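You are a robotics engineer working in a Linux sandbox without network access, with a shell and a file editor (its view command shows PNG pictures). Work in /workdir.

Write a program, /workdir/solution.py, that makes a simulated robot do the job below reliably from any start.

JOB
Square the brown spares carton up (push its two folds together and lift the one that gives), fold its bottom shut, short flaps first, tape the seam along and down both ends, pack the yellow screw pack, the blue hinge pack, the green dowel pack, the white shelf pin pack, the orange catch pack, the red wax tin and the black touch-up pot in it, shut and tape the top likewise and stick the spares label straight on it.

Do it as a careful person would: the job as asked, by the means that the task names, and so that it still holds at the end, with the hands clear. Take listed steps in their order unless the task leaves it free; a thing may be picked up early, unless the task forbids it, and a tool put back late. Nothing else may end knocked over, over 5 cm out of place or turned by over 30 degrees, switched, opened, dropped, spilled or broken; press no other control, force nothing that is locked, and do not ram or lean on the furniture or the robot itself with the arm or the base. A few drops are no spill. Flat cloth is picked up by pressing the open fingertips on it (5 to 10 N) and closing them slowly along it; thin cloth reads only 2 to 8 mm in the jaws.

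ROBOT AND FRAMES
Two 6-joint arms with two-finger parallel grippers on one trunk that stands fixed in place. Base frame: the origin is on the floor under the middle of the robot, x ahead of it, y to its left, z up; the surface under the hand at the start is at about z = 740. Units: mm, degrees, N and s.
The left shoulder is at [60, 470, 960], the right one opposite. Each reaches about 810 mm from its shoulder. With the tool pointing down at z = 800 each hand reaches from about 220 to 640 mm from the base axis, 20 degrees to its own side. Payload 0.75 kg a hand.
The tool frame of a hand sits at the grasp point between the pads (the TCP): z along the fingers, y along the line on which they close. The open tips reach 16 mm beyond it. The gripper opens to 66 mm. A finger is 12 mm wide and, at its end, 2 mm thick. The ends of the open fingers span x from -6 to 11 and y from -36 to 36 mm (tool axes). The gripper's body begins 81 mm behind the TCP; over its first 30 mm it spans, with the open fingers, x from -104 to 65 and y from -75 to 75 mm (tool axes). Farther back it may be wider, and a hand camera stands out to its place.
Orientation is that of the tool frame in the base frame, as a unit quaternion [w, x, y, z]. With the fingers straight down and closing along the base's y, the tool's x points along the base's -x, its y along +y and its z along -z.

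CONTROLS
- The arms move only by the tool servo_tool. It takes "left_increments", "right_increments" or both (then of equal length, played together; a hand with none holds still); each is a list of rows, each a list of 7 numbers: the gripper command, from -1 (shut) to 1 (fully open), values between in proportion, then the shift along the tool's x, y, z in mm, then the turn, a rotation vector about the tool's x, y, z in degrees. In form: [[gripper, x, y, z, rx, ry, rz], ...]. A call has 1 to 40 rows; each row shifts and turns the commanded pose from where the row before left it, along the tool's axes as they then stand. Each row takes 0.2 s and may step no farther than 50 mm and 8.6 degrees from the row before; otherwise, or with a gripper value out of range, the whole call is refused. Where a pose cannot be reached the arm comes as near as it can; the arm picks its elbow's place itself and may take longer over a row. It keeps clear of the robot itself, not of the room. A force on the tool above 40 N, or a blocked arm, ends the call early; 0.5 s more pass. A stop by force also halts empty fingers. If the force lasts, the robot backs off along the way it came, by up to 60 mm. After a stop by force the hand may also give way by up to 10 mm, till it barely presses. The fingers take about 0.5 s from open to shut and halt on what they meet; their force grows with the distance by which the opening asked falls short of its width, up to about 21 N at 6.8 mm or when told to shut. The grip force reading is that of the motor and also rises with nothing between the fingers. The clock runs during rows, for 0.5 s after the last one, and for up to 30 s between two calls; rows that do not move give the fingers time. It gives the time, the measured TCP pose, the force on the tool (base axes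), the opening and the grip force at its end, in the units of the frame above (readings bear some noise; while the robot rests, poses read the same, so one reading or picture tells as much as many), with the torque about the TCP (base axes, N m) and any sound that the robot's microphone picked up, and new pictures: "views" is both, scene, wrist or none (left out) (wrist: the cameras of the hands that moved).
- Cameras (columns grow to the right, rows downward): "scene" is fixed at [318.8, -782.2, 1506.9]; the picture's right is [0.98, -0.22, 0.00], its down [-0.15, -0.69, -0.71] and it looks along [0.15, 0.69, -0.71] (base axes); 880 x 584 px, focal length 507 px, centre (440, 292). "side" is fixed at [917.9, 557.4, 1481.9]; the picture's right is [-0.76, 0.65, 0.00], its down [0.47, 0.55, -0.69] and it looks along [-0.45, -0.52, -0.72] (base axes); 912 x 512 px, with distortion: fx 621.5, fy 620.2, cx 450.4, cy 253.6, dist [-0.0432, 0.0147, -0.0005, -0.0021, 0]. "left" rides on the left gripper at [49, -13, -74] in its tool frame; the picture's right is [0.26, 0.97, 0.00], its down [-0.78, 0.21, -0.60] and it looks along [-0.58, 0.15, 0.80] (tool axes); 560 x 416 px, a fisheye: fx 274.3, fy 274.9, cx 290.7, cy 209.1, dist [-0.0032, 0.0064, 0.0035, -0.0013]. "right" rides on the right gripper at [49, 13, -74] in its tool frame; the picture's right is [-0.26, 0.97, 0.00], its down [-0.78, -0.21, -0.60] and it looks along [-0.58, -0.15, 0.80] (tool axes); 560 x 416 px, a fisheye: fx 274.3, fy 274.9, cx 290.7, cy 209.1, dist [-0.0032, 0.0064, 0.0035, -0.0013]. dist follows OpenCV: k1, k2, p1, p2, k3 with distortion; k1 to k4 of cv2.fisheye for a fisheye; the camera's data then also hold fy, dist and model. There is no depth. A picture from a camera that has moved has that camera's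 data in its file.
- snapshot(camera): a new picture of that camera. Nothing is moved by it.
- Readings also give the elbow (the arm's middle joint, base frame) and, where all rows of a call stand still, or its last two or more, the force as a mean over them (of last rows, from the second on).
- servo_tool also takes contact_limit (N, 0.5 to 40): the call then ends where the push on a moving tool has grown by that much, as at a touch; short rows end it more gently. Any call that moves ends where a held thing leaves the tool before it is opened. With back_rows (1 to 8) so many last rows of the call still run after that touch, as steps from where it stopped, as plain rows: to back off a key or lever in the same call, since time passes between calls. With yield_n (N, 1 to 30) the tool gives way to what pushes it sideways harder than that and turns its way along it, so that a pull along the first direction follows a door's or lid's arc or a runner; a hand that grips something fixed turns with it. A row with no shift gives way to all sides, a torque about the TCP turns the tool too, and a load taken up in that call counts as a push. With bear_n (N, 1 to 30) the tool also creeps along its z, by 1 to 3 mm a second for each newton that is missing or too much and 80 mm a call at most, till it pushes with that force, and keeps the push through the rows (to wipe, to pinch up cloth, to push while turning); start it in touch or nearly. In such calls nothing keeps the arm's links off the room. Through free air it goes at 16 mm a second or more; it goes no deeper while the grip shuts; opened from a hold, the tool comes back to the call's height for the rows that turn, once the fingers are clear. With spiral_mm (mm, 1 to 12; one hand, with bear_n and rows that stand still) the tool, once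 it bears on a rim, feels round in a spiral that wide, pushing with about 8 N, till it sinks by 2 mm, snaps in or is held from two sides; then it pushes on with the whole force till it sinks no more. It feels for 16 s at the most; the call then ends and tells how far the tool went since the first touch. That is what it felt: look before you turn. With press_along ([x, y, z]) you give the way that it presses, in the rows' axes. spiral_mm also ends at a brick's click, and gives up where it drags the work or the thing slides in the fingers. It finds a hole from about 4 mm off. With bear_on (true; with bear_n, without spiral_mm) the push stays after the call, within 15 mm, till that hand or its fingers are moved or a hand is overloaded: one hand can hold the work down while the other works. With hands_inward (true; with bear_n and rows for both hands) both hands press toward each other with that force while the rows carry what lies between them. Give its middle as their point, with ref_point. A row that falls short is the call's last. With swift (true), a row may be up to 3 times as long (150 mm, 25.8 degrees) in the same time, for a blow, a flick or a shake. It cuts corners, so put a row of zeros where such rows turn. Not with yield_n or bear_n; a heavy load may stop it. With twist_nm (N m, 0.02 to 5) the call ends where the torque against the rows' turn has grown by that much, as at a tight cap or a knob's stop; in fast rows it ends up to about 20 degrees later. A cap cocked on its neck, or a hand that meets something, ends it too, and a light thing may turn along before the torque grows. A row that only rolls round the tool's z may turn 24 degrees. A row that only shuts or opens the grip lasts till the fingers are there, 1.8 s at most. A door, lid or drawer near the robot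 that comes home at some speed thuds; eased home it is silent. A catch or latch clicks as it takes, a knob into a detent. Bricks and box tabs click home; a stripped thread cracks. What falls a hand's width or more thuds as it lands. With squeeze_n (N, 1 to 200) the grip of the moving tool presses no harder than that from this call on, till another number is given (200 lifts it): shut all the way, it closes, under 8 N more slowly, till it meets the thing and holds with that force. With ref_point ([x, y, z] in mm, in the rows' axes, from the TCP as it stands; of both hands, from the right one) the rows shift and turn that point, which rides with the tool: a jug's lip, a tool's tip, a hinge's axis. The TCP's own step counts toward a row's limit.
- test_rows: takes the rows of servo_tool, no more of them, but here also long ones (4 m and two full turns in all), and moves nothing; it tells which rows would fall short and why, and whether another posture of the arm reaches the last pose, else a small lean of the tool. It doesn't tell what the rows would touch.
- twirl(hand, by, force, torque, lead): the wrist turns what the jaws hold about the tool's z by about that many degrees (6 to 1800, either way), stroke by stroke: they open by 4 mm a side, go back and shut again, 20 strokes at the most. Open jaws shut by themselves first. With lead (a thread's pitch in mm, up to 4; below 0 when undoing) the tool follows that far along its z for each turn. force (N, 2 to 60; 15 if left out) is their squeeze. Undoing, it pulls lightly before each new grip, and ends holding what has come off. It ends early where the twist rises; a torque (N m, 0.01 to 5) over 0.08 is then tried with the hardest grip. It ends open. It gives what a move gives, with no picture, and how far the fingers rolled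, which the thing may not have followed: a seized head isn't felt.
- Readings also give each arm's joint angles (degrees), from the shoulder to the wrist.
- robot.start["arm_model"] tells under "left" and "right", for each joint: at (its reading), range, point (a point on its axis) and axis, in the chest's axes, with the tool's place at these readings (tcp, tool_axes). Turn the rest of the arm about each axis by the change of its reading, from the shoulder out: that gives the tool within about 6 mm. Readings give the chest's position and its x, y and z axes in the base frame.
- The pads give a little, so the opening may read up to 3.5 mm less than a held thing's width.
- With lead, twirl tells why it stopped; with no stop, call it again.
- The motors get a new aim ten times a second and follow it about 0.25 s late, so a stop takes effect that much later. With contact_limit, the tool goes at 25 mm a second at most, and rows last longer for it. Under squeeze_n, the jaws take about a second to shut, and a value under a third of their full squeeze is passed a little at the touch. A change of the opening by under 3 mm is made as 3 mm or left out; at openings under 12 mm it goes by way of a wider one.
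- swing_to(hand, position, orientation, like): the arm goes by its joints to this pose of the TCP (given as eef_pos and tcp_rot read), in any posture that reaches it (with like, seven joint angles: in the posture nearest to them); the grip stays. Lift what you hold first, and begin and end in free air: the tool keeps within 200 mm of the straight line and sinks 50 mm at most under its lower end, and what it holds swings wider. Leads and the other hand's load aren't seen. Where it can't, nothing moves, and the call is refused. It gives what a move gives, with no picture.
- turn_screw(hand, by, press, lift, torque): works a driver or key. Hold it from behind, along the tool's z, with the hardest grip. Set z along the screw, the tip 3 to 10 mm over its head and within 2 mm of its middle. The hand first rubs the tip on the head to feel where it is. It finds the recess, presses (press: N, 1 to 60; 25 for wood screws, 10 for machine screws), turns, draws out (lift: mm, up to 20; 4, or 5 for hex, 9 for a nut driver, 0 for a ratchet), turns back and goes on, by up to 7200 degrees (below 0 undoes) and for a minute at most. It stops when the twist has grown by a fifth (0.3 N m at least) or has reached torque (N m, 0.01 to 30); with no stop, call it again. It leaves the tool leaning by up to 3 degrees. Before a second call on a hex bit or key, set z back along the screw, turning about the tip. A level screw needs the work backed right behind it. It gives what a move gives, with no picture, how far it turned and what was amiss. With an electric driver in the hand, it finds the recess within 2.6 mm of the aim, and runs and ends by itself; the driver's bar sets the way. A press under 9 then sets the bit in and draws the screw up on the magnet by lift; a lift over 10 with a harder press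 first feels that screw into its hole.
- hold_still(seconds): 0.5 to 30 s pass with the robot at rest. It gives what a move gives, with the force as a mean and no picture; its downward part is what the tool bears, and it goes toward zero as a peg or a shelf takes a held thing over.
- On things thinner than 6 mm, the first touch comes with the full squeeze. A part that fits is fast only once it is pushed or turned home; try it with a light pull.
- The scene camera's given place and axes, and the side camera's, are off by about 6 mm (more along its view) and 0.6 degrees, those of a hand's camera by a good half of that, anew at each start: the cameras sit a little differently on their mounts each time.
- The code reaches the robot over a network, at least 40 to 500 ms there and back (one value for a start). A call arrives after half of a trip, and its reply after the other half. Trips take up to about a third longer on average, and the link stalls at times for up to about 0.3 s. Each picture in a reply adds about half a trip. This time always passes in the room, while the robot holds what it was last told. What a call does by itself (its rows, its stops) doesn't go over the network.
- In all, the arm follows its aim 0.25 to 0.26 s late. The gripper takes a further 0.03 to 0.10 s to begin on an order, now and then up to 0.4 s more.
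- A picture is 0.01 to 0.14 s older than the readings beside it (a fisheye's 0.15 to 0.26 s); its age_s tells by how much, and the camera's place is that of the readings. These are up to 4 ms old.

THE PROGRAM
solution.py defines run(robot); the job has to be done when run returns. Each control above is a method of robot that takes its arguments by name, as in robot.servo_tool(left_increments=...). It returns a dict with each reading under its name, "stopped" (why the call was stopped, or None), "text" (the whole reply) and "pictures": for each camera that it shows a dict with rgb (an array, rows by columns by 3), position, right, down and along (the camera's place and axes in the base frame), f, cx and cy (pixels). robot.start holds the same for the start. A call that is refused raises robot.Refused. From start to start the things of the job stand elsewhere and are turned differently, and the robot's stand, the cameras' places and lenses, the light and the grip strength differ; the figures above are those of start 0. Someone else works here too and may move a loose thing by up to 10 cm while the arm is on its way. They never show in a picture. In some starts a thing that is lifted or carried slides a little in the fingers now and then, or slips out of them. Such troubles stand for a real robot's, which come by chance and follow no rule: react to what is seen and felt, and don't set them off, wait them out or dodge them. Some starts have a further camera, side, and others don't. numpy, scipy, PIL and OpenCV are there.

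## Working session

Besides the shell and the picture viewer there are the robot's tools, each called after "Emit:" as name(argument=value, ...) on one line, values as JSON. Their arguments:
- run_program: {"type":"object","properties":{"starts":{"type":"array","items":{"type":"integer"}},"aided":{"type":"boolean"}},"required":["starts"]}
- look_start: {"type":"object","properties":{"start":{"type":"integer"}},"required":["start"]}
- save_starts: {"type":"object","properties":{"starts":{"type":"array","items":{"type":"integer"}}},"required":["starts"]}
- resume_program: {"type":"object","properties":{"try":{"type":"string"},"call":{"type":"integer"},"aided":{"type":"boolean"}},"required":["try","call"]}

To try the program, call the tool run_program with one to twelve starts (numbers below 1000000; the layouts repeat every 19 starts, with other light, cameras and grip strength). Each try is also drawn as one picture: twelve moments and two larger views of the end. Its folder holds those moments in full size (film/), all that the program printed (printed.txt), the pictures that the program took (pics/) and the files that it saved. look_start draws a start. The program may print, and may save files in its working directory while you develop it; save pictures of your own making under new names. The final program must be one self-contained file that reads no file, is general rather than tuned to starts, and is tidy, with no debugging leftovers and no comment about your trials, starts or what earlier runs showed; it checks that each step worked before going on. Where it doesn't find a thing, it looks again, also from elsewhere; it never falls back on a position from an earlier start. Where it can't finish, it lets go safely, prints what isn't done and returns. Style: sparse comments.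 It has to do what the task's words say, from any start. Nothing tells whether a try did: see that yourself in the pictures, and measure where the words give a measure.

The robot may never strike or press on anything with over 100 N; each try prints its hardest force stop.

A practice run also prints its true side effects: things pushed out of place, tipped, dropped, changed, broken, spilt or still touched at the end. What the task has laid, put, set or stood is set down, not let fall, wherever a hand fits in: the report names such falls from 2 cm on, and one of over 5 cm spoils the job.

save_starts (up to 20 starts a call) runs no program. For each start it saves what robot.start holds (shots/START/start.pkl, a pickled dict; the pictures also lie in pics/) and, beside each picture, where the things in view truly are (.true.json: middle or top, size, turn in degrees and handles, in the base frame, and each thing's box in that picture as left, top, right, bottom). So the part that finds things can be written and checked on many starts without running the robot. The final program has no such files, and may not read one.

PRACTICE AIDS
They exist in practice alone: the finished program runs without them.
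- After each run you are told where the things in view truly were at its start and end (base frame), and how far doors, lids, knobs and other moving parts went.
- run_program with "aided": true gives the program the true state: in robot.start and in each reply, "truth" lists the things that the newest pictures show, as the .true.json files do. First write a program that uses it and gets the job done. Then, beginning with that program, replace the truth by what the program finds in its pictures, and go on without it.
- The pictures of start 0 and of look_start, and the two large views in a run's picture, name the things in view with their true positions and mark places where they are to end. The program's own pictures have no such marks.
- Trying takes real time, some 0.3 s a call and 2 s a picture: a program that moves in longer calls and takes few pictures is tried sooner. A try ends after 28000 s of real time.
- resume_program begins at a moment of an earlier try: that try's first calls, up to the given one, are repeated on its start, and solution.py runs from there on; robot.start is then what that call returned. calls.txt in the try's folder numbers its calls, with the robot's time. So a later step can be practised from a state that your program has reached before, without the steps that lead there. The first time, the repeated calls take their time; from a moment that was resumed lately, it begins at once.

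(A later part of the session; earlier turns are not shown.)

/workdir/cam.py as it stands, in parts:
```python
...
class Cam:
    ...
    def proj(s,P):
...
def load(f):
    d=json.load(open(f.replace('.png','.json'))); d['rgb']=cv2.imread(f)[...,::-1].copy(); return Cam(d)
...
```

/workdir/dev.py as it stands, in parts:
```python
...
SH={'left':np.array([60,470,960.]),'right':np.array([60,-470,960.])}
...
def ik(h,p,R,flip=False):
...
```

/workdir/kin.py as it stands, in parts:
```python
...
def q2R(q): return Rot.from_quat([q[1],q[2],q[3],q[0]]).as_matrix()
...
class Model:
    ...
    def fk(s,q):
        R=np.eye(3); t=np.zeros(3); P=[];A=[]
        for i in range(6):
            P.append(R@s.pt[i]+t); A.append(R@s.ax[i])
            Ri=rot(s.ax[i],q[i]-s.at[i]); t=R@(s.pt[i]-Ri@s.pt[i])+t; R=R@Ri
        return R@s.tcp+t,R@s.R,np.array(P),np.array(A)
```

```bash
cd /workdir; cat > ba.py <<'E'
import sys,pickle,time
from cam import *
from dev import ik,SH
from scipy.sparse import lil_matrix,coo_matrix
import scipy.sparse as sp
from scipy.sparse.linalg import spsolve
from scipy.sparse.csgraph import connected_components
np.set_printoptions(precision=2,suppress=True,linewidth=200)
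run=sys.argv[1]
start,out=pickle.load(open(f'runs/{run}/cal.pkl','rb'))
cams=[Cam(start['pictures'][c]) for c in('scene','side')]+[Cam(o[2]) for o in out]
masks={}
for h in SH:
    st=np.array([o[2]['rgb'].max(2) for o in out if o[0]==h]); m=(np.percentile(st,80,axis=0)<75).astype(np.uint8)
    masks[h]=1-cv2.dilate(m,np.ones((9,9),np.uint8))
sift=cv2.SIFT_create(1500,contrastThreshold=0.008); F=[]
res=1.2; x1,y1=800,750
for i,c in enumerate(cams):
    xs=np.arange(x1,230,-res); ys=np.arange(y1,-620,-res); G=np.stack([*np.meshgrid(xs,ys,indexing='ij'),np.full((len(xs),len(ys)),750.)],-1)
    u=c.proj(G).astype(np.float32); g=cv2.GaussianBlur(cv2.cvtColor(c.rgb,cv2.COLOR_RGB2GRAY),(0,0),0.6)
    m=masks[out[i-2][0]] if i>1 else np.ones(g.shape,np.uint8)
    im=cv2.remap(g,u[...,0],u[...,1],cv2.INTER_CUBIC,borderMode=cv2.BORDER_REPLICATE); mm=cv2.remap(m,u[...,0],u[...,1],cv2.INTER_NEAREST)
    if i>1: mm[np.linalg.norm(G-c.p,axis=2)>2.0*(c.p[2]-745)]=0
    mm=cv2.erode(mm,np.ones((9,9),np.uint8))
    k,d=sift.detectAndCompute(im,mm); pts=np.array([a.pt for a in k]); keep=np.array([a.size for a in k])<25
    W=np.c_[x1-pts[:,1]*res,y1-pts[:,0]*res,np.full(len(pts),750.)][keep]; F.append((W,c.proj(W),d[keep],np.array([a.angle for a in k])[keep]))
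off=np.cumsum([0]+[len(f[0]) for f in F]); E=[]
for i in range(len(F)):
    for j in range(i):
        a,b=F[i],F[j]; D=np.sqrt(np.maximum((a[2]**2).sum(1)[:,None]+(b[2]**2).sum(1)[None]-2*a[2]@b[2].T,0))
        near=(np.abs(a[0][:,None,0]-b[0][None,:,0])<60)&(np.abs(a[0][:,None,1]-b[0][None,:,1])<60)&(np.abs((a[3][:,None]-b[3][None]+180)%360-180)<25)
        D[~near]=1e4; o=np.argsort(D,1)[:,:2]; r=np.arange(len(D)); ok=(D[r,o[:,0]]<0.7*D[r,o[:,1]])&(D[r,o[:,0]]<220)
        if ok.sum()<12: continue
        H,inl=cv2.findHomography(a[0][ok,:2],b[0][o[ok,0],:2],cv2.RANSAC,6)
        if H is None or inl.sum()<10: continue
        inl=inl.ravel()>0; E+=list(zip(off[i]+r[ok][inl],off[j]+o[ok,0][inl]))
E=np.array(E); n,lab=connected_components(coo_matrix((np.ones(len(E)),(E[:,0],E[:,1])),shape=(off[-1],off[-1])),directed=False)
ci=np.concatenate([[i]*len(f[0]) for i,f in enumerate(F)]); UV=np.concatenate([f[1] for f in F]); WW=np.concatenate([f[0] for f in F])
cnt=np.bincount(lab); dup=np.bincount(lab[np.unique(lab*100+ci,return_index=True)[1]],minlength=n)<cnt
sel=(cnt[lab]>=3)&~dup[lab]; ci,UV,WW=ci[sel],UV[sel],WW[sel]; _,pi=np.unique(lab[sel],return_inverse=True)
P=np.stack([np.bincount(pi,WW[:,k])/np.bincount(pi) for k in range(3)],1); print(len(P),len(ci),np.bincount(ci))
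ray=np.zeros((len(ci),3))
for i,c in enumerate(cams): ray[ci==i]=c.ray(UV[ci==i])@c.R
Cp=np.array([c.p for c in cams]); CR=np.array([c.R for c in cams]); Cp0,CR0=Cp.copy(),CR.copy(); fo=np.array([c.f[0] for c in cams])[ci]; N=len(cams)
def skew(v):
    S=np.zeros(v.shape+(3,)); S[...,0,1]=-v[...,2];S[...,0,2]=v[...,1];S[...,1,0]=v[...,2];S[...,1,2]=-v[...,0];S[...,2,0]=-v[...,1];S[...,2,1]=v[...,0]; return S
for it in range(30):
    d=P[pi]-Cp[ci]; L=np.linalg.norm(d,axis=1); e=d/L[:,None]; rw=np.einsum('nij,nj->ni',CR[ci],ray); r=(e-rw)*fo[:,None]
    rn=np.linalg.norm(r,axis=1); s=max(0.5,10*0.75**it); w=1/np.sqrt(1+(rn/s)**2)/0.5
    JP=(np.eye(3)-e[:,:,None]*e[:,None])/L[:,None,None]*(fo*w)[:,None,None]; JR=skew(rw)*(fo*w)[:,None,None]
    rows=np.arange(len(ci)*3).reshape(-1,3,1)+np.zeros((1,1,3),int); k=np.arange(3)[None,None]+np.zeros((1,3,1),int)
    J=coo_matrix((np.r_[JP.ravel(),-JP.ravel(),JR.ravel()],(np.r_[rows.ravel(),rows.ravel(),rows.ravel()],np.r_[(6*N+3*pi[:,None,None]+k).ravel(),(6*ci[:,None,None]+k).ravel(),(6*ci[:,None,None]+3+k).ravel()])),shape=(len(ci)*3,6*N+3*len(P))).tocsr()
    pw=np.r_[np.tile([1/5]*3+[150]*3,2),np.tile([1/30]*3+[10]*3,N-2),np.tile([1e-4,1e-4,1/200],len(P))]
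    pr=np.r_[np.c_[Cp-Cp0,Rot.from_matrix(CR@CR0.transpose(0,2,1)).as_rotvec()].ravel(),((P-750)*[0,0,1]).ravel()]
    dx=spsolve((J.T@J+sp.diags(pw**2+1e-6)).tocsc(),-(J.T@(r*w[:,None]).ravel()+pw**2*pr))
    c=dx[:6*N].reshape(-1,6); Cp+=c[:,:3]; CR=Rot.from_rotvec(c[:,3:]).as_matrix()@CR; P+=dx[6*N:].reshape(-1,3)
print('res',np.percentile(rn,[50,75,90])); print(np.histogram(P[:,2],np.arange(725,800,3)))
pickle.dump((Cp,CR,Cp0,CR0,P,np.bincount(ci)),open(f'runs/{run}/ba.pkl','wb'))
E
time python3 ba.py 013_start0; python3 ba.py 013_start4
```

```text
871 4635 [ 84 151  11  26  51  21  81  28  70  38  61  25  40  14  14  40  26  15  17  48  32   4   9  18  64  31  31  63   8  63   2  73  39  62  63 168  73 145 103 119 108 109 145 198 186  49  80   5  67
  63  97 212 134  74  91  61  97  76 121 156  63  85  43  34  68 182]
res [0.22 0.46 1.26]
(array([  2,   0,   1,  21,  53,  25,  37,  43, 130,  39,  47,  70,   7,  16,  12,  55,  88,  56,  18,  34,  76,   2,   0,   0]), array([725, 728, 731, 734, 737, 740, 743, 746, 749, 752, 755, 758, 761, 764, 767, 770, 773, 776, 779, 782, 785, 788, 791, 794, 797]))
1108 5736 [186 265  36  91  90  41  86  57  86  53  76  34  54  33  16  55  60  56  39  53  31  30  28  30 121  57  47  68  26  94  16  87  51 129  60 153  43 134  47  86  66  74 104 276 184  94 110  28 123
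 100  52 273 245  63 102  60 128  64 147 120  71  83   6  55 104 199]
res [0.2  0.42 1.23]
(array([  1,   7,  27,  59,  47,  44,  89, 118,  35,  88, 130,  22,  18,  22,  65,  52,  42,  29,   4,  81,   5,   3,   1,  11]), array([725, 728, 731, 734, 737, 740, 743, 746, 749, 752, 755, 758, 761, 764, 767, 770, 773, 776, 779, 782, 785, 788, 791, 794, 797]))
real	0m32.130s
user	0m45.294s
sys	0m1.559s
```

```bash
cd /workdir; cat > an1.py <<'E'
import sys,pickle
from cam import *
from dev import ik,SH
from scipy.optimize import least_squares
np.set_printoptions(precision=2,suppress=True,linewidth=220)
for run in ['013_start0','013_start4']:
  start,out=pickle.load(open(f'runs/{run}/cal.pkl','rb')); Cp,CR,Cp0,CR0,P,cnt=pickle.load(open(f'runs/{run}/ba.pkl','rb'))
  for h in SH:
    m=Model(start['arm_model'][h]); D=[]
    for i,o in enumerate(out):
        if o[0]!=h or cnt[i+2]<25: continue
        r=o[1]; q=np.array(r[h+'_joint angles'])[m.idx]; p=np.array(r[h+'_eef_pos']); R=q2R(r[h+'_tcp_rot']); pf,Rf,PP,A=m.fk(q)
        J=np.r_[np.cross(A,Cp0[i+2]-PP).T*np.pi/180,A.T]
        e=np.r_[Cp[i+2]-Cp0[i+2],Rot.from_matrix(CR[i+2]@CR0[i+2].T).as_rotvec(degrees=True)]
        D.append((q,J,e,R,Cp0[i+2],np.linalg.solve(J,e),pf-p,ik(h,*o[3])-q))
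    print(run,h,len(D),'fk-read',np.abs([d[6] for d in D]).max(0))
    dq=np.array([d[5] for d in D]); print(' dq mean',dq.mean(0),'sd',dq.std(0))
    if run.endswith('0') and h=='right':
        for d in D: print(d[0].round(),d[2],d[5],d[7])
E
python3 an1.py
```

```text
013_start0 left 31 fk-read [0.45 0.55 0.61]
 dq mean [ 0.23 -0.2  -0.01 -0.91  0.56 -2.55] sd [0.32 0.35 0.62 0.31 0.36 0.32]
013_start0 right 21 fk-read [0.46 0.46 0.8 ]
 dq mean [ 2.05  0.38 -0.15 -3.85 -1.38 -1.81] sd [0.62 0.56 0.94 0.42 0.5  0.79]
[ 23.  11. 104.   2.  76. -19.] [ 2.38  4.76 -4.16 -2.54 -1.42  5.06] [ 2.3   0.88 -0.47 -3.45 -0.69 -1.36] [ 0.38  0.61 -0.78 -0.54  0.15  0.89]
[ 57.  18.  76.  -7.  74. 146.] [-5.25  3.7  -1.14 -1.55 -3.94  4.23] [ 1.19 -0.23  0.73 -3.6  -1.69 -2.66] [-0.01  1.1  -1.31  0.    0.26  0.13]
[47. 40. 46. 14. 76. 61.] [-4.53  8.7  -6.71 -1.93 -4.6   3.09] [ 1.78  1.37 -2.24 -4.15 -0.42 -1.83] [ 0.04  0.43 -0.41  0.13 -0.48 -0.3 ]
[ 59.  -1. 116. -27.  56. 162.] [-6.17  5.72  1.22 -1.77 -2.96  5.86] [ 1.36 -0.23  0.44 -3.56 -1.39 -2.66] [0.33 0.03 0.06 0.02 0.19 0.42]
[46. 32. 51.  0. 82. 59.] [-2.49  6.37 -4.84 -2.31 -4.06  3.34] [ 1.68  0.86 -1.21 -3.95 -0.82 -2.25] [-0.02  0.69 -0.95 -0.15  0.    0.06]
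[ 27.  -4. 108.  -3.  82.  41.] [ 2.08  1.12 -5.19 -2.7  -2.17  4.81] [ 1.9   0.81 -0.41 -3.7  -1.21 -2.01] [ 0.13 -0.58  0.47 -0.73  0.21  0.34]
[ 40.   5.  92.  -7.  89. -55.] [-3.04  8.47 -0.77 -2.33 -2.81  4.48] [ 2.96 -0.3   1.   -3.73 -1.49 -0.91] [ 0.34  0.96 -1.09 -0.21  0.35 -0.51]
[ 31.  -9. 129.  23.  41. -67.] [-3.59  7.64 -0.91 -3.22 -3.85  4.97] [ 3.98 -0.38  0.56 -5.39 -2.24  1.03] [-0.15 -0.12  0.16 -0.56 -0.06  0.27]
[58. 31. 72. -1. 76. 41.] [-3.79  6.17 -5.82 -0.78 -3.83  4.83] [ 1.93  0.87 -0.95 -3.7  -1.31 -2.06] [ 0.13  0.71 -0.57  0.44 -0.21 -0.02]
[47. 18. 96.  6. 61. 68.] [-4.16  4.08 -7.15 -1.56 -3.79  5.35] [ 1.79  0.73 -0.45 -3.92 -1.55 -2.13] [ 0.12  0.39 -0.52  0.12  0.31 -0.02]
[ 27.  14.  92.  -3.  68. 131.] [-5.55  3.81 -3.95 -3.41 -2.79  5.05] [ 1.4  -0.41  1.21 -4.2  -1.84 -2.46] [-0.4   0.15 -1.36 -0.59  0.83  0.21]
[ 61.  39.  45.  -2. 105. 100.] [-3.62  5.73 -5.08 -0.71 -3.41  3.47] [ 1.43  1.1  -1.45 -3.72 -0.74 -2.49] [-0.29  0.95 -1.78  0.22  0.93 -0.16]
[ 61.  28.  83.   1.  58. 105.] [-5.54  5.95 -3.52 -1.04 -3.64  5.13] [ 1.34  0.97 -1.36 -3.43 -0.44 -2.6 ] [-0.73 -1.01  0.32  0.34  0.06 -0.27]
[ 40.   5. 102.   0.  64.  19.] [-1.43  5.2  -5.04 -2.38 -3.68  4.92] [ 2.49  0.43 -0.07 -4.15 -1.67 -1.26] [ 0.25 -0.27  0.02 -0.32 -0.06 -0.39]
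[ 38.  36.  62.  24.  70. -46.] [-3.99  8.34 -4.03 -2.12 -4.21  3.94] [ 2.2  -0.09  0.39 -3.79 -1.67 -2.03] [-0.31  1.07 -1.36  0.01  0.2  -0.43]
[ 76.  31.  88. -60.  46. -25.] [-11.32  15.01   2.05  -1.85  -2.87   5.93] [ 2.07  0.62 -0.24 -3.29 -1.21 -2.07] [ 0.06  0.39  0.4   0.24 -0.25  0.19]
[55. 22. 81.  1. 64.  7.] [-3.61  7.36 -3.39 -1.23 -4.16  4.76] [ 2.27  0.53 -0.54 -3.83 -1.36 -1.68] [-0.51 -0.72  0.18  0.17 -0.08 -0.02]
[47. 10. 99.  2. 64. 24.] [-1.92  4.97 -5.75 -1.56 -3.8   5.14] [ 2.25  0.6  -0.29 -3.84 -1.68 -1.71] [-0.06  0.62 -0.64  0.13  0.24  0.07]
[ 53.  15.  74. -17.  76. -62.] [-5.36  9.41  1.12 -2.35 -3.71  4.07] [ 2.47 -0.37  1.38 -4.03 -1.82 -1.26] [-0.1   0.91 -1.05 -0.07 -0.02 -0.81]
[ 37.  34.  62.   1.  83. -22.] [-3.28  7.87 -4.06 -2.25 -3.37  4.34] [ 2.26 -0.2   0.98 -3.8  -2.07 -1.72] [-0.45  0.39 -0.43 -0.12  0.11  0.11]
[48. 22. 79.  0. 80. 22.] [-2.5   5.4  -6.07 -1.41 -3.59  4.69] [ 2.09  0.48 -0.15 -3.69 -1.7  -1.94] [ 0.01 -0.69  0.09 -0.06  0.31 -0.01]
013_start4 left 31 fk-read [0.56 0.45 0.58]
 dq mean [ 0.28  0.49  0.22 -1.58 -0.67  2.13] sd [0.29 0.58 1.08 0.77 0.74 0.98]
013_start4 right 30 fk-read [0.56 0.53 0.75]
 dq mean [-0.2   0.07 -0.41  0.02  0.9  -3.29] sd [0.34 0.57 1.03 0.46 0.54 0.6 ]
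```

```bash
cd /workdir; cat > an2.py <<'E'
import sys,pickle
from cam import *
from dev import ik,SH
np.set_printoptions(precision=2,suppress=True,linewidth=220)
def skew(v): return np.array([[0,-v[2],v[1]],[v[2],0,-v[0]],[-v[1],v[0],0]])
for run in ['013_start0','013_start4']:
  start,out=pickle.load(open(f'runs/{run}/cal.pkl','rb')); Cp,CR,Cp0,CR0,P,cnt=pickle.load(open(f'runs/{run}/ba.pkl','rb'))
  for mode in ['off','grav','grav+lash','grav+dir']:
    A_=[];B=[];W=[]
    for i,o in enumerate(out):
        if cnt[i+2]<45: continue
        h=o[0]; m=Model(start['arm_model'][h]); k=0 if h=='left' else 1
        r=o[1]; q=np.array(r[h+'_joint angles'])[m.idx]; p=np.array(r[h+'_eef_pos']); R=q2R(r[h+'_tcp_rot']); pf,Rf,PP,A=m.fk(q); c=Cp0[i+2]
        J=np.r_[np.cross(A,c-PP).T*np.pi/180,A.T]
        ms=[(1,0.8,(PP[1]+PP[2])/2),(2,0.7,(PP[2]+PP[4])/2),(4,0.9,p-R[:,2]*110-R[:,0]*15)]
        tq=np.array([sum(A[j]@np.cross((x-PP[j])/1000,[0,0,-9.8*w]) for jj,w,x in ms if max(jj,2 if jj==2 else jj)>=j or jj==4) for j in range(6)])
        e=np.r_[Cp[i+2]-c,Rot.from_matrix(CR[i+2]@CR0[i+2].T).as_rotvec(degrees=True)]
        a=np.zeros((6,7+24+12))
        a[:3,:3]=np.eye(3); a[:3,3:6]=-skew(c-[450,0,750])*np.pi/180; a[3:,3:6]=np.eye(3); a[:3,6]=(c-[450,0,750])/100
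        a[:,7+12*k:13+12*k]=J; a[:3,13+12*k:16+12*k]=R; a[3:,16+12*k:19+12*k]=R
        if 'grav' in mode: a[:,31:37]=J*tq
        if 'lash' in mode: a[:,37:43]=J*np.tanh(tq/0.05)
        if 'dir' in mode: a[:,37:43]=J*np.tanh((ik(h,*o[3])-q)/0.2)
        w=np.r_[[1]*3,[5]*3]; A_.append(a*w[:,None]); B.append(e*w)
    A_=np.vstack(A_);B=np.concatenate(B); pr=np.diag(np.r_[[1/8]*3,[2]*3,1,([1/3]*6+[1/3]*3+[2]*3)*2,[1]*12])
    x=np.linalg.lstsq(np.vstack([A_,pr]),np.r_[B,np.zeros(43)],rcond=None)[0]; r=(B-A_@x).reshape(-1,6)/w
    print(run,mode,'rms',r.std(0)); print('   gauge',x[:7],'L',x[7:19],'R',x[19:31]); print('   ',x[31:37],x[37:])
E
python3 an2.py
```

```text
013_start0 off rms [0.59 0.57 0.57 0.09 0.11 0.07]
   gauge [-3.2  -0.82 -2.41 -0.03  0.33 -0.24 -0.06] L [ 0.25 -0.05 -0.07 -1.2   0.2  -2.13  2.3   0.07 -3.34 -0.04  0.05  0.05] R [ 1.8  -0.09  0.24 -4.   -1.56 -2.18 -3.47  3.67  0.25 -0.01 -0.09 -0.16]
    [-0. -0. -0. -0. -0. -0.] [-0. -0. -0. -0. -0. -0.]
013_start0 grav rms [0.61 0.57 0.56 0.09 0.1  0.07]
   gauge [-3.12 -0.8  -2.2  -0.03  0.31 -0.24 -0.06] L [ 0.25  0.02 -0.07 -1.19  0.21 -2.13  2.31  0.07 -3.36 -0.04  0.05  0.04] R [ 1.79 -0.01  0.25 -4.   -1.57 -2.2  -3.43  3.67  0.15 -0.01 -0.08 -0.16]
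    [-0.   -0.01  0.    0.14 -0.18 -0.18] [-0. -0. -0. -0. -0. -0.]
013_start0 grav+lash rms [0.61 0.57 0.56 0.09 0.1  0.07]
   gauge [-3.09 -0.79 -2.14 -0.03  0.3  -0.24 -0.06] L [ 0.25  0.02 -0.09 -1.19  0.21 -2.13  2.31  0.07 -3.34 -0.04  0.05  0.04] R [ 1.79 -0.01  0.24 -3.99 -1.57 -2.2  -3.43  3.67  0.15 -0.01 -0.08 -0.16]
    [-0.   -0.01  0.    0.18 -0.21  0.09] [ 0.    0.    0.02 -0.01  0.01 -0.03]
013_start0 grav+dir rms [0.6  0.56 0.56 0.09 0.1  0.07]
   gauge [-3.04 -0.84 -2.1  -0.04  0.29 -0.24 -0.08] L [ 0.25  0.   -0.08 -1.2   0.22 -2.13  2.31  0.06 -3.37 -0.04  0.04  0.04] R [ 1.79 -0.03  0.26 -3.98 -1.58 -2.19 -3.42  3.66  0.15 -0.01 -0.08 -0.16]
    [ 0.   -0.01  0.01  0.15 -0.12 -0.17] [0.01 0.   0.01 0.02 0.03 0.  ]
013_start4 off rms [0.57 0.65 0.52 0.1  0.1  0.05]
   gauge [ 3.86  1.24 -4.58  0.24 -0.36  0.02  0.12] L [ 0.47  0.09  0.24 -1.14 -0.29  1.99  2.02  1.32 -1.18  0.26 -0.11 -0.11] R [-0.02  0.23 -0.32 -0.05  0.9  -2.95  2.64  1.45 -7.71 -0.17  0.32 -0.1 ]
    [-0. -0. -0. -0. -0. -0.] [-0. -0. -0. -0. -0. -0.]
013_start4 grav rms [0.58 0.65 0.51 0.1  0.1  0.05]
   gauge [ 3.88  1.27 -4.42  0.25 -0.37  0.02  0.12] L [ 0.47  0.17  0.23 -1.13 -0.3   1.99  2.03  1.32 -1.17  0.26 -0.11 -0.11] R [-0.02  0.31 -0.33 -0.06  0.9  -2.96  2.65  1.46 -7.71 -0.18  0.32 -0.09]
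    [-0.   -0.01  0.01  0.11 -0.13 -0.04] [-0. -0. -0. -0. -0. -0.]
013_start4 grav+lash rms [0.58 0.65 0.51 0.1  0.1  0.05]
   gauge [ 3.88  1.28 -4.41  0.25 -0.37  0.02  0.12] L [ 0.47  0.13  0.23 -1.13 -0.3   1.99  2.03  1.32 -1.16  0.26 -0.11 -0.11] R [-0.02  0.27 -0.32 -0.06  0.9  -2.95  2.65  1.46 -7.7  -0.18  0.32 -0.09]
    [-0.   -0.01  0.01  0.09 -0.11  0.13] [ 0.    0.04 -0.01  0.01 -0.01 -0.02]
013_start4 grav+dir rms [0.56 0.63 0.5  0.1  0.1  0.05]
   gauge [ 3.97  1.37 -4.35  0.25 -0.39  0.02  0.14] L [ 0.48  0.2   0.24 -1.12 -0.29  1.99  2.05  1.32 -1.2   0.27 -0.11 -0.11] R [-0.04  0.32 -0.32 -0.05  0.91 -2.97  2.68  1.47 -7.7  -0.18  0.32 -0.09]
    [-0.   -0.01  0.    0.12 -0.11 -0.06] [-0.03  0.01 -0.01  0.01  0.01 -0.01]
```

```bash
cd /workdir; ls; echo ------; cat dev.py; echo ------; cat kin.py
```

```text
__pycache__
an1.py
an2.py
ba.py
cam.py
dev.py
kin.py
pics
runs
shots
show.py
solution.py
start0
tools.py
v
------
import numpy as np,pickle,time
from kin import *
np.set_printoptions(precision=1,suppress=True,linewidth=200)
SH={'left':np.array([60,470,960.]),'right':np.array([60,-470,960.])}
CAMP={'left':np.array([49,-13,-74.]),'right':np.array([49,13,-74.])}
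DOWN=np.array([0,0,-1.]); X,Y,Z=np.eye(3)
def ik(h,p,R,flip=False):
    w=p-R[:,2]*199.7-SH[h]; az=np.arctan2(w[1],w[0]); r=np.hypot(w[0],w[1])
    a,b=305.86,300.0; d=np.hypot(r,w[2])
    c=(d*d-a*a-b*b)/(2*a*b)
    if abs(c)>1: return None
    e=np.arccos(c); th=np.arctan2(r,w[2])-np.arctan2(b*np.sin(e),a+b*np.cos(e))
    q2=np.degrees(th)-11.23; q4=np.degrees(e)+11.23
    M=(rot(Z,np.degrees(az))@rot(Y,q2+q4)).T@R
    q6=np.degrees(np.arccos(np.clip(M[2,2],-1,1))); q5=np.degrees(np.arctan2(M[1,2],M[0,2])); q7=np.degrees(np.arctan2(M[2,1],-M[2,0]))
    if flip: q6=-q6; q5=(q5+360)%360-180; q7=(q7+360)%360-180
    s=-1 if h=='left' else 1
    return np.array([s*np.degrees(az),q2,q4,s*q5,q6,s*q7])
LO=np.array([-175,-104,2,-175,-105,-175]);HI=np.array([175,70,178,175,126,175])
def margin(h,p,R):
    q=ik(h,np.asarray(p,float),R)
    return -99 if q is None else min((q-LO).min(),(HI-q).min())
def tool(az=0,lean=0,roll=0):
    "fingers down, leaning outward by lean toward azimuth az; roll about tool z; roll 0: camera on the near side"
    return rot(Z,az)@rot(Y,180-lean)@rot(Z,roll)
class Bot:
    def __init__(s,robot,cmd=None):
        s.r=robot; s.log=[]; s.last=robot.start; s.truth={}; s.take(robot.start)
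        s.cmd={h:(s.pos(h),s.ori(h)) for h in SH}; s.grip={h:min(1,s.last[h+'_width']/33-1) for h in SH}
    def take(s,r):
        if 'left_eef_pos' in r: s.last=r
        for t in r.get('truth',[]): s.truth[t['name'].replace('brown spares carton ','')]=t
        return r
    def pos(s,h): return np.array(s.last[h+'_eef_pos'])
    def ori(s,h): return q2R(s.last[h+'_tcp_rot'])
    def force(s,h): return np.array(s.last.get(h+'_mean force',s.last[h+'_contact_force']))
    def go(s,step=30,turn=8,hold=0,**kw):
        paths={h:kw.pop(h) for h in SH if h in kw}
        paths={h:(v if isinstance(v,list) else [v]) for h,v in paths.items()}
        n=max(len(v) for v in paths.values()); rows={h:[] for h in paths}
        for i in range(n):
            k=1; seg={}
            for h,v in paths.items():
                w=v[min(i,len(v)-1)]; p0,R0=s.cmd[h]
                p=p0 if w[0] is None else np.array(w[0],float); R=R0 if len(w)<2 or w[1] is None else w[1]
                if len(w)>2: s.grip[h]=w[2]
                rv=Rot.from_matrix(R0.T@R).as_rotvec(degrees=True)
                k=max(k,int(np.ceil(np.linalg.norm(p-p0)/step)),int(np.ceil(np.linalg.norm(rv)/turn))); seg[h]=(p0,R0,p,R,rv)
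            for h,(p0,R0,p,R,rv) in seg.items():
                for j in range(k):
                    Rj=R0@Rot.from_rotvec(rv*j/k,degrees=True).as_matrix()
                    if margin(h,p0+(p-p0)*(j+1)/k,R0@Rot.from_rotvec(rv*(j+1)/k,degrees=True).as_matrix())<0 and j==k-1: print('UNREACH',h,p)
                    rows[h].append([float(s.grip[h]),*map(float,Rj.T@(p-p0)/k),*map(float,rv/k)])
                s.cmd[h]=(p,R)
        for h in rows: rows[h]+=[[float(s.grip[h]),0,0,0,0,0,0]]*hold
        N=len(next(iter(rows.values()))); views=kw.pop('views',None)
        for a in range(0,N,40):
            k=dict(kw)
            if views and a+40>=N: k['views']=views
            r=s.take(s.r.servo_tool(**{h+'_increments':v[a:a+40] for h,v in rows.items()},**k))
            s.log.append(({k:v for k,v in r.items() if k!='pictures'},dict(s.cmd),dict(s.grip)))
            ex={k:v for k,v in r.items() if k not in('stopped','t','text','pictures','truth') and not k.startswith('chest') and not any(k.endswith(e) for e in('eef_pos','tcp_rot','force','torque','width','angles','elbow','z of'))}
            if ex: print('EXTRA',ex)
            if r['stopped']:
                print('STOP',r['stopped'][:90])
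                for h in rows: s.cmd[h]=(s.pos(h),s.ori(h))
                break
        return r
    def snap(s,c): return s.take(s.r.snapshot(camera=c))['pictures'][c]
    def st(s,h,tag=''):
        p,R=s.cmd[h]
        print(tag,h[0],'t%.0f'%s.last['t'],'p',s.pos(h),'e',s.pos(h)-p,'er',Rot.from_matrix(s.ori(h)@R.T).as_rotvec(degrees=True),'F',s.force(h),'w',s.last[h+'_width'])
    def save(s): pickle.dump(s.log,open('log.pkl','wb'))
def tr(b,*names):
    T={t['name'].replace('brown spares carton ',''):t for t in b.last.get('truth',[])}
    out=[]
    for k,t in T.items():
        if any(n in k for n in names):
            out.append(f"{k}:{t['now']:.0f}" if 'now' in t else f"{k}:{t.get('centre',t.get('top'))} y{t.get('yaw')} t{t.get('tilt')}"+(f" h{t['handles']}" if 'handles' in t else ''))
    print('   ',' | '.join(out))
def resume(robot,run):
    import glob
    b=Bot(robot); L=pickle.load(open(glob.glob(f'/workdir/runs/{run}*/log.pkl')[0],'rb'))
    i=min(range(len(L)),key=lambda i:abs(L[i][0]['t']-robot.start['t'])); b.cmd=dict(L[i][1]); b.log=L[:i+1]
    if len(L[i])>2: b.grip=dict(L[i][2])
    return b

def ang(b):
    T={t['name'].replace('brown spares carton ',''):t for t in b.last.get('truth',[])}
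    c=T.get('brown spares carton')
    print('    ',c and (c['centre'],c['yaw'],c['tilt']),' '.join(''.join(w[0] for w in k.split())+':%.0f'%t['now'] for k,t in sorted(T.items()) if 'now' in t))
def sn(a): return np.sin(np.radians(a))
def cs(a): return np.cos(np.radians(a))
------
import numpy as np
from scipy.spatial.transform import Rotation as Rot
def unit(v):
    v=np.asarray(v,float); return v/np.linalg.norm(v)
def rot(axis,deg): return Rot.from_rotvec(unit(axis)*np.radians(deg)).as_matrix()
def q2R(q): return Rot.from_quat([q[1],q[2],q[3],q[0]]).as_matrix()
def R2q(R):
    x,y,z,w=Rot.from_matrix(R).as_quat(); return [float(w),float(x),float(y),float(z)]
def frame(z,y=None,x=None):
    z=unit(z)
    if y is not None:
        y=np.asarray(y,float); y=unit(y-z*(y@z)); x=np.cross(y,z)
    else:
        x=np.asarray(x,float); x=unit(x-z*(x@z)); y=np.cross(z,x)
    return np.column_stack([x,y,z])
class Model:
    def __init__(s,m,chest=(0,0,960)):
        s.idx=[0,1,3,4,5,6]
        s.at=np.array(m['at'])[s.idx]; s.rng=np.array(m['range'])[s.idx]
        s.pt=np.array(m['point'])[s.idx]+chest; s.ax=np.array([unit(m['axis'][i]) for i in s.idx])
        s.tcp=np.array(m['tcp'])+chest; s.R=Rot.from_matrix(np.array(m['tool_axes']).T).as_matrix()
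    def fk(s,q):
        R=np.eye(3); t=np.zeros(3); P=[];A=[]
        for i in range(6):
            P.append(R@s.pt[i]+t); A.append(R@s.ax[i])
            Ri=rot(s.ax[i],q[i]-s.at[i]); t=R@(s.pt[i]-Ri@s.pt[i])+t; R=R@Ri
        return R@s.tcp+t,R@s.R,np.array(P),np.array(A)
```

```bash
cd /workdir; cat cam.py; echo -----; cat tools.py; echo -----; cat show.py; echo ----; cat solution.py; ls runs; ls runs/012_start0
```

```text
import numpy as np,cv2,json
from kin import *
class Cam:
    def __init__(s,d):
        s.p=np.array(d['position'],float); s.R=Rot.from_matrix(np.column_stack([d['right'],d['down'],d['along']])).as_matrix()
        s.f=np.array([d['f'],d.get('fy',d['f'])]); s.c=np.array([d['cx'],d['cy']]); s.model=d.get('model'); s.k=np.array(d.get('dist',[0]*5),float); s.rgb=d.get('rgb')
    def proj(s,P):
        P=np.asarray(P,float); v=(P-s.p)@s.R; k=s.k
        if s.model=='fisheye':
            r=np.hypot(v[...,0],v[...,1])+1e-9; t=np.arctan2(r,v[...,2]); t2=t*t
            u=v[...,:2]*(t*(1+t2*(k[0]+t2*(k[1]+t2*(k[2]+t2*k[3]))))/r)[...,None]
        else:
            u=v[...,:2]/np.maximum(v[...,2:],1e-3); x,y=u[...,0],u[...,1]; r2=np.minimum(x*x+y*y,3); g=1+r2*(k[0]+r2*(k[1]+r2*k[4]))
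            u=np.stack([x*g+2*k[2]*x*y+k[3]*(r2+2*x*x),y*g+k[2]*(r2+2*y*y)+2*k[3]*x*y],-1)
        return u*s.f+s.c
    def ray(s,uv):
        u=(np.asarray(uv,float)-s.c)/s.f; k=s.k
        if s.model=='fisheye':
            d=np.linalg.norm(u,axis=-1)+1e-9; t=d.copy()
            for _ in range(6):
                t2=t*t; t=d/(1+t2*(k[0]+t2*(k[1]+t2*(k[2]+t2*k[3]))))
            v=np.concatenate([u*(np.sin(t)/d)[...,None],np.cos(t)[...,None]],-1)
        else:
            w=u.copy()
            for _ in range(6):
                x,y=w[...,0],w[...,1]; r2=x*x+y*y; g=1+r2*(k[0]+r2*(k[1]+r2*k[4]))
                w=(u-np.stack([2*k[2]*x*y+k[3]*(r2+2*x*x),k[2]*(r2+2*y*y)+2*k[3]*x*y],-1))/g[...,None]
            v=np.concatenate([w,np.ones_like(w[...,:1])],-1); v/=np.linalg.norm(v,axis=-1,keepdims=True)
        return v@s.R.T
    def at(s,uv,z):
        r=s.ray(uv); return s.p+r*((z-s.p[2])/r[...,2])[...,None]
    def top(s,z,x0,x1,y0,y1,res=1.):
        "top view: x up, y left"
        xs=np.arange(x1,x0,-res); ys=np.arange(y1,y0,-res); G=np.stack([*np.meshgrid(xs,ys,indexing='ij'),np.full((len(xs),len(ys)),z)],-1)
        u=s.proj(G).astype(np.float32); return cv2.remap(s.rgb,u[...,0],u[...,1],cv2.INTER_CUBIC)
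def load(f):
    d=json.load(open(f.replace('.png','.json'))); d['rgb']=cv2.imread(f)[...,::-1].copy(); return Cam(d)
def grid(im,x1,y1,res,step=50):
    im=im[...,::-1].copy(); h,w=im.shape[:2]
    for x in range(int(x1//step*step),int(x1-h*res),-step):
        r=int((x1-x)/res); cv2.line(im,(0,r),(w,r),(255,255,0),1); cv2.putText(im,str(x),(2,r-2),0,0.4,(255,255,255))
    for y in range(int(y1//step*step),int(y1-w*res),-step):
        c=int((y1-y)/res); cv2.line(im,(c,0),(c,h),(255,255,0),1); cv2.putText(im,str(y),(c+2,12),0,0.4,(255,255,255))
    return im
-----
import json,pickle,numpy as np,cv2,glob,os
def truth(n):
    d={}
    for c in ['scene','side','left','right']:
        f=f'shots/{n}/pics/000_{c}.true.json'
        if os.path.exists(f):
            for t in json.load(open(f))['things']: d.setdefault(t['name'],t)
    return d
def montage(files,cols,scale,out,labels=None):
    ims=[cv2.imread(f) if isinstance(f,str) else f for f in files]
    ims=[cv2.resize(i,None,fx=scale,fy=scale,interpolation=cv2.INTER_AREA if scale<1 else cv2.INTER_CUBIC) for i in ims]
    h=max(i.shape[0] for i in ims); w=max(i.shape[1] for i in ims)
    rows=(len(ims)+cols-1)//cols
    M=np.zeros((rows*h,cols*w,3),np.uint8)
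    for k,i in enumerate(ims):
        r,c=divmod(k,cols); M[r*h:r*h+i.shape[0],c*w:c*w+i.shape[1]]=i
        if labels: cv2.putText(M,str(labels[k]),(c*w+4,r*h+18),0,0.6,(0,255,255),2)
    cv2.imwrite(out,M)
-----
import sys
from tools import *
# show.py cam cols scale [crop x0 y0 x1 y1] [slice]
d=sorted(glob.glob('runs/*'))[-1] if 'RUN' not in os.environ else glob.glob('runs/'+os.environ['RUN']+'*')[0]
cam,cols,sc=sys.argv[1],int(sys.argv[2]),float(sys.argv[3])
fs=sorted(f for c in cam.split(',') for f in glob.glob(f'{d}/pics/*_{c}.png') if not os.path.basename(f).startswith('000'))
if len(sys.argv)>5: fs=eval('fs['+sys.argv[5]+']')
ims=[cv2.imread(f) for f in fs]
if len(sys.argv)>4 and sys.argv[4]!='-':
    x0,y0,x1,y1=map(int,sys.argv[4].split(',')); ims=[i[y0:y1,x0:x1] for i in ims]
ims=[(255*(i/255.)**0.8).astype(np.uint8) for i in ims]
montage(ims,cols,sc,os.environ.get('OUT','v/a.png'),[os.path.basename(f)[:-4] for f in fs]); print(d,len(fs))
----
import sys; sys.path.insert(0,'/workdir')
from dev import *
def run(robot):
    b=Bot(robot); rng=np.random.default_rng(1)
    park={'left':([250,560,1100],tool(20,0)),'right':([250,-560,1100],tool(-20,0))}
    b.go(**park); out=[]
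    for h,sg in (('right',-1),('left',1)):
        n=0
        while n<32:
            p=np.array([rng.uniform(300,560),sg*rng.uniform(-60,430),rng.uniform(860,1060)])
            az0=np.degrees(np.arctan2(*(p-SH[h])[1::-1]))
            R=tool(az0+rng.uniform(-60,60),rng.uniform(-20,50),rng.uniform(-120,120))
            q=ik(h,p,R)
            if margin(h,p,R)<8 or q[4]<20: continue
            c=p+R@CAMP[h]; a=R@[-0.4,0.12*sg,0.9]
            if a[2]>-0.6: continue
            t=c+a*(745-c[2])/a[2]
            if not(330<t[0]<620 and abs(t[1])<450): continue
            p0,R0=b.cmd[h]; rv=Rot.from_matrix(R0.T@R).as_rotvec()
            qs=[ik(h,p0+(p-p0)*s,R0@Rot.from_rotvec(rv*s).as_matrix()) for s in np.linspace(0,1,20)]
            if any(k is None for k in qs) or np.abs(np.diff(qs,axis=0)).max()>25 or min(k[4] for k in qs)<15 or (np.array(qs)<LO+3).any() or (np.array(qs)>HI-3).any(): continue
            r=b.go(**{h:(p,R)},hold=3,views='wrist'); n+=1
            out.append((h,{k:v for k,v in r.items() if k!='pictures'},r['pictures'][h],b.cmd[h]))
        b.go(**{h:[(b.cmd[h][0]+[0,0,40],),park[h]]})
    pickle.dump((robot.start,out),open('cal.pkl','wb'))
002_start1
003_start0
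004_start0
005_start0
006_start0
007_start0
008_start0
009_start0
010_start0
011_start0
012_start0
013_start0
013_start4
calls.txt
film
film.png
log.pkl
pics
printed.txt
solution.py
```

View /workdir/start0/pics/000_scene.png

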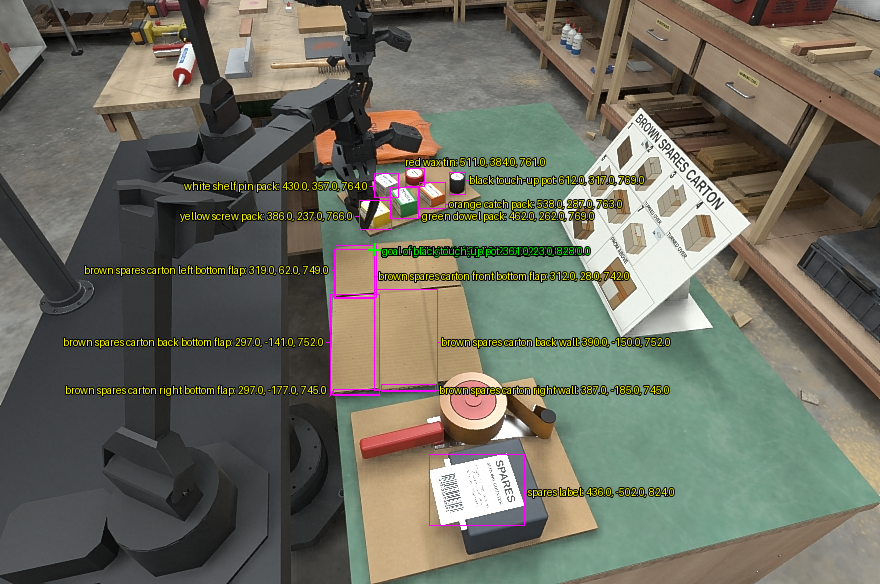

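```bash
cd /workdir; ls v runs/00[2-6]*/pics | head -120; cat runs/012_start0/solution.py; cat runs/012_start0/printed.txt | head -80
```

```text
runs/002_start1/pics:
000_left.json
000_left.png
000_right.json
000_right.png
000_scene.json
000_scene.png
000_side.json
000_side.png

runs/003_start0/pics:
000_left.json
000_left.png
000_right.json
000_right.png
000_scene.json
000_scene.png
000_side.json
000_side.png
008_right.json
008_right.png
009_scene.json
009_scene.png
011_right.json
011_right.png

runs/004_start0/pics:
000_left.json
000_left.png
000_right.json
000_right.png
000_scene.json
000_scene.png
000_side.json
000_side.png
009_right.json
009_right.png
011_scene.json
011_scene.png
012_right.json
012_right.png
013_right.json
013_right.png
015_right.json
015_right.png
016_right.json
016_right.png
018_right.json
018_right.png
019_right.json
019_right.png
022_right.json
022_right.png

runs/005_start0/pics:
000_left.json
000_left.png
000_right.json
000_right.png
000_scene.json
000_scene.png
000_side.json
000_side.png
003_scene.json
003_scene.png
004_right.json
004_right.png
006_scene.json
006_scene.png
008_scene.json
008_scene.png
010_scene.json
010_scene.png

runs/006_start0/pics:
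000_left.json
000_left.png
000_right.json
000_right.png
000_scene.json
000_scene.png
000_side.json
000_side.png
002_scene.json
002_scene.png
003_right.json
003_right.png
003_scene.json
003_scene.png
004_right.json
004_right.png
004_scene.json
004_scene.png
005_right.json
005_right.png
005_scene.json
005_scene.png
006_right.json
006_right.png
006_scene.json
006_scene.png
007_right.json
007_right.png
007_scene.json
007_scene.png
008_right.json
008_right.png
008_scene.json
008_scene.png
009_right.json
009_right.png
009_scene.json
009_scene.png

v:
a.png
b.png
m1.png
m2.png
import sys; sys.path.insert(0,'/workdir')
from dev import *
def run(robot):
    b=resume(robot,'011')
    u=rot(Z,-95)@X
    def S(): b.st('left'); b.st('right'); ang(b)
    for i in range(5):
        b.go(left=(b.cmd['left'][0]+u*7,),right=(b.cmd['right'][0]-u*8,),step=4,hold=3,views='scene'); S()
    b.save()
 l t24 p [403.2 158.1 756.1] e [ 8.1 21.8  0.1] er [1.9 0.6 1.3] F [-12.6  20.2  10.7] w 0.0
 r t24 p [ 376.5 -224.3  852.8] e [  9.7 -36.6 -10.2] er [-2.   1.2 -2.7] F [-10.  -27.5   1.8] w 66.1
     ([414.0, 33.0, 767.0], -95.0, 11) bbf:0 bw:178 lbf:0 lw:2 rbf:-0 rw:2
 l t27 p [403.4 157.9 756. ] e [ 8.9 28.6  0. ] er [2.6 1.3 2. ] F [-17.2  26.1  15.6] w 0.0
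 r t27 p [ 381.1 -224.   854.8] e [ 13.7 -44.2  -8.2] er [-2.5  1.  -3.5] F [-13.  -33.9   4.8] w 66.1
     ([415.0, 33.0, 768.0], -94.0, 11) bbf:0 bw:178 lbf:0 lw:2 rbf:-0 rw:2
EXTRA {'stops so far': '1, the hardest at 40 N', 'stopped in row 3 (right hand)': 'the force on the tool passed its limit at 40 N (the readings are from after the stop); the commanded pose is now the measured one'}
STOP stopped in row 3 (right hand): the force on the tool passed its limit at 40 N (the reading
 l t28 p [403.2 157.6 756.2] e [0. 0. 0.] er [0. 0. 0.] F [-1.8  0.7  0.6] w 0.0
 r t28 p [ 384.9 -224.5  851.9] e [0. 0. 0.] er [0. 0. 0.] F [ 6.8  3.7 -1.5] w 65.9
     ([416.0, 31.0, 742.0], -94.0, 0) bw:178 lbf:0 ltf:0 lw:2 rbf:-0 rw:2
EXTRA {'stops so far': '1, the hardest at 40 N'}
 l t30 p [402.  154.1 758.1] e [-0.6  3.5  1.9] er [-0.   0.  -0.2] F [-7.5  8.1  2.7] w 0.0
 r t30 p [ 383.7 -219.9  853.4] e [-1.9 -3.4  1.5] er [-0.  -0.2  0.2] F [-6.4 -4.8  0.4] w 65.9
     ([416.0, 31.0, 742.0], -94.0, 0) bw:178 lbf:0 ltf:0 lw:2 rbf:-0 rw:2
EXTRA {'stops so far': '1, the hardest at 40 N'}
 l t32 p [403.6 148.4 758.4] e [1.6 4.7 2.2] er [-0.1 -0.1  0.1] F [-7.4  9.3  4. ] w 0.0
 r t32 p [ 383.5 -212.8  853.5] e [-2.8 -4.2  1.6] er [-0.  -0.3  0.3] F [-7.  -5.5  1.2] w 65.9
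     ([417.0, 26.0, 742.0], -94.0, 0) bbf:0 bw:178 lbf:0 lw:2 rbf:-0 rw:2
```

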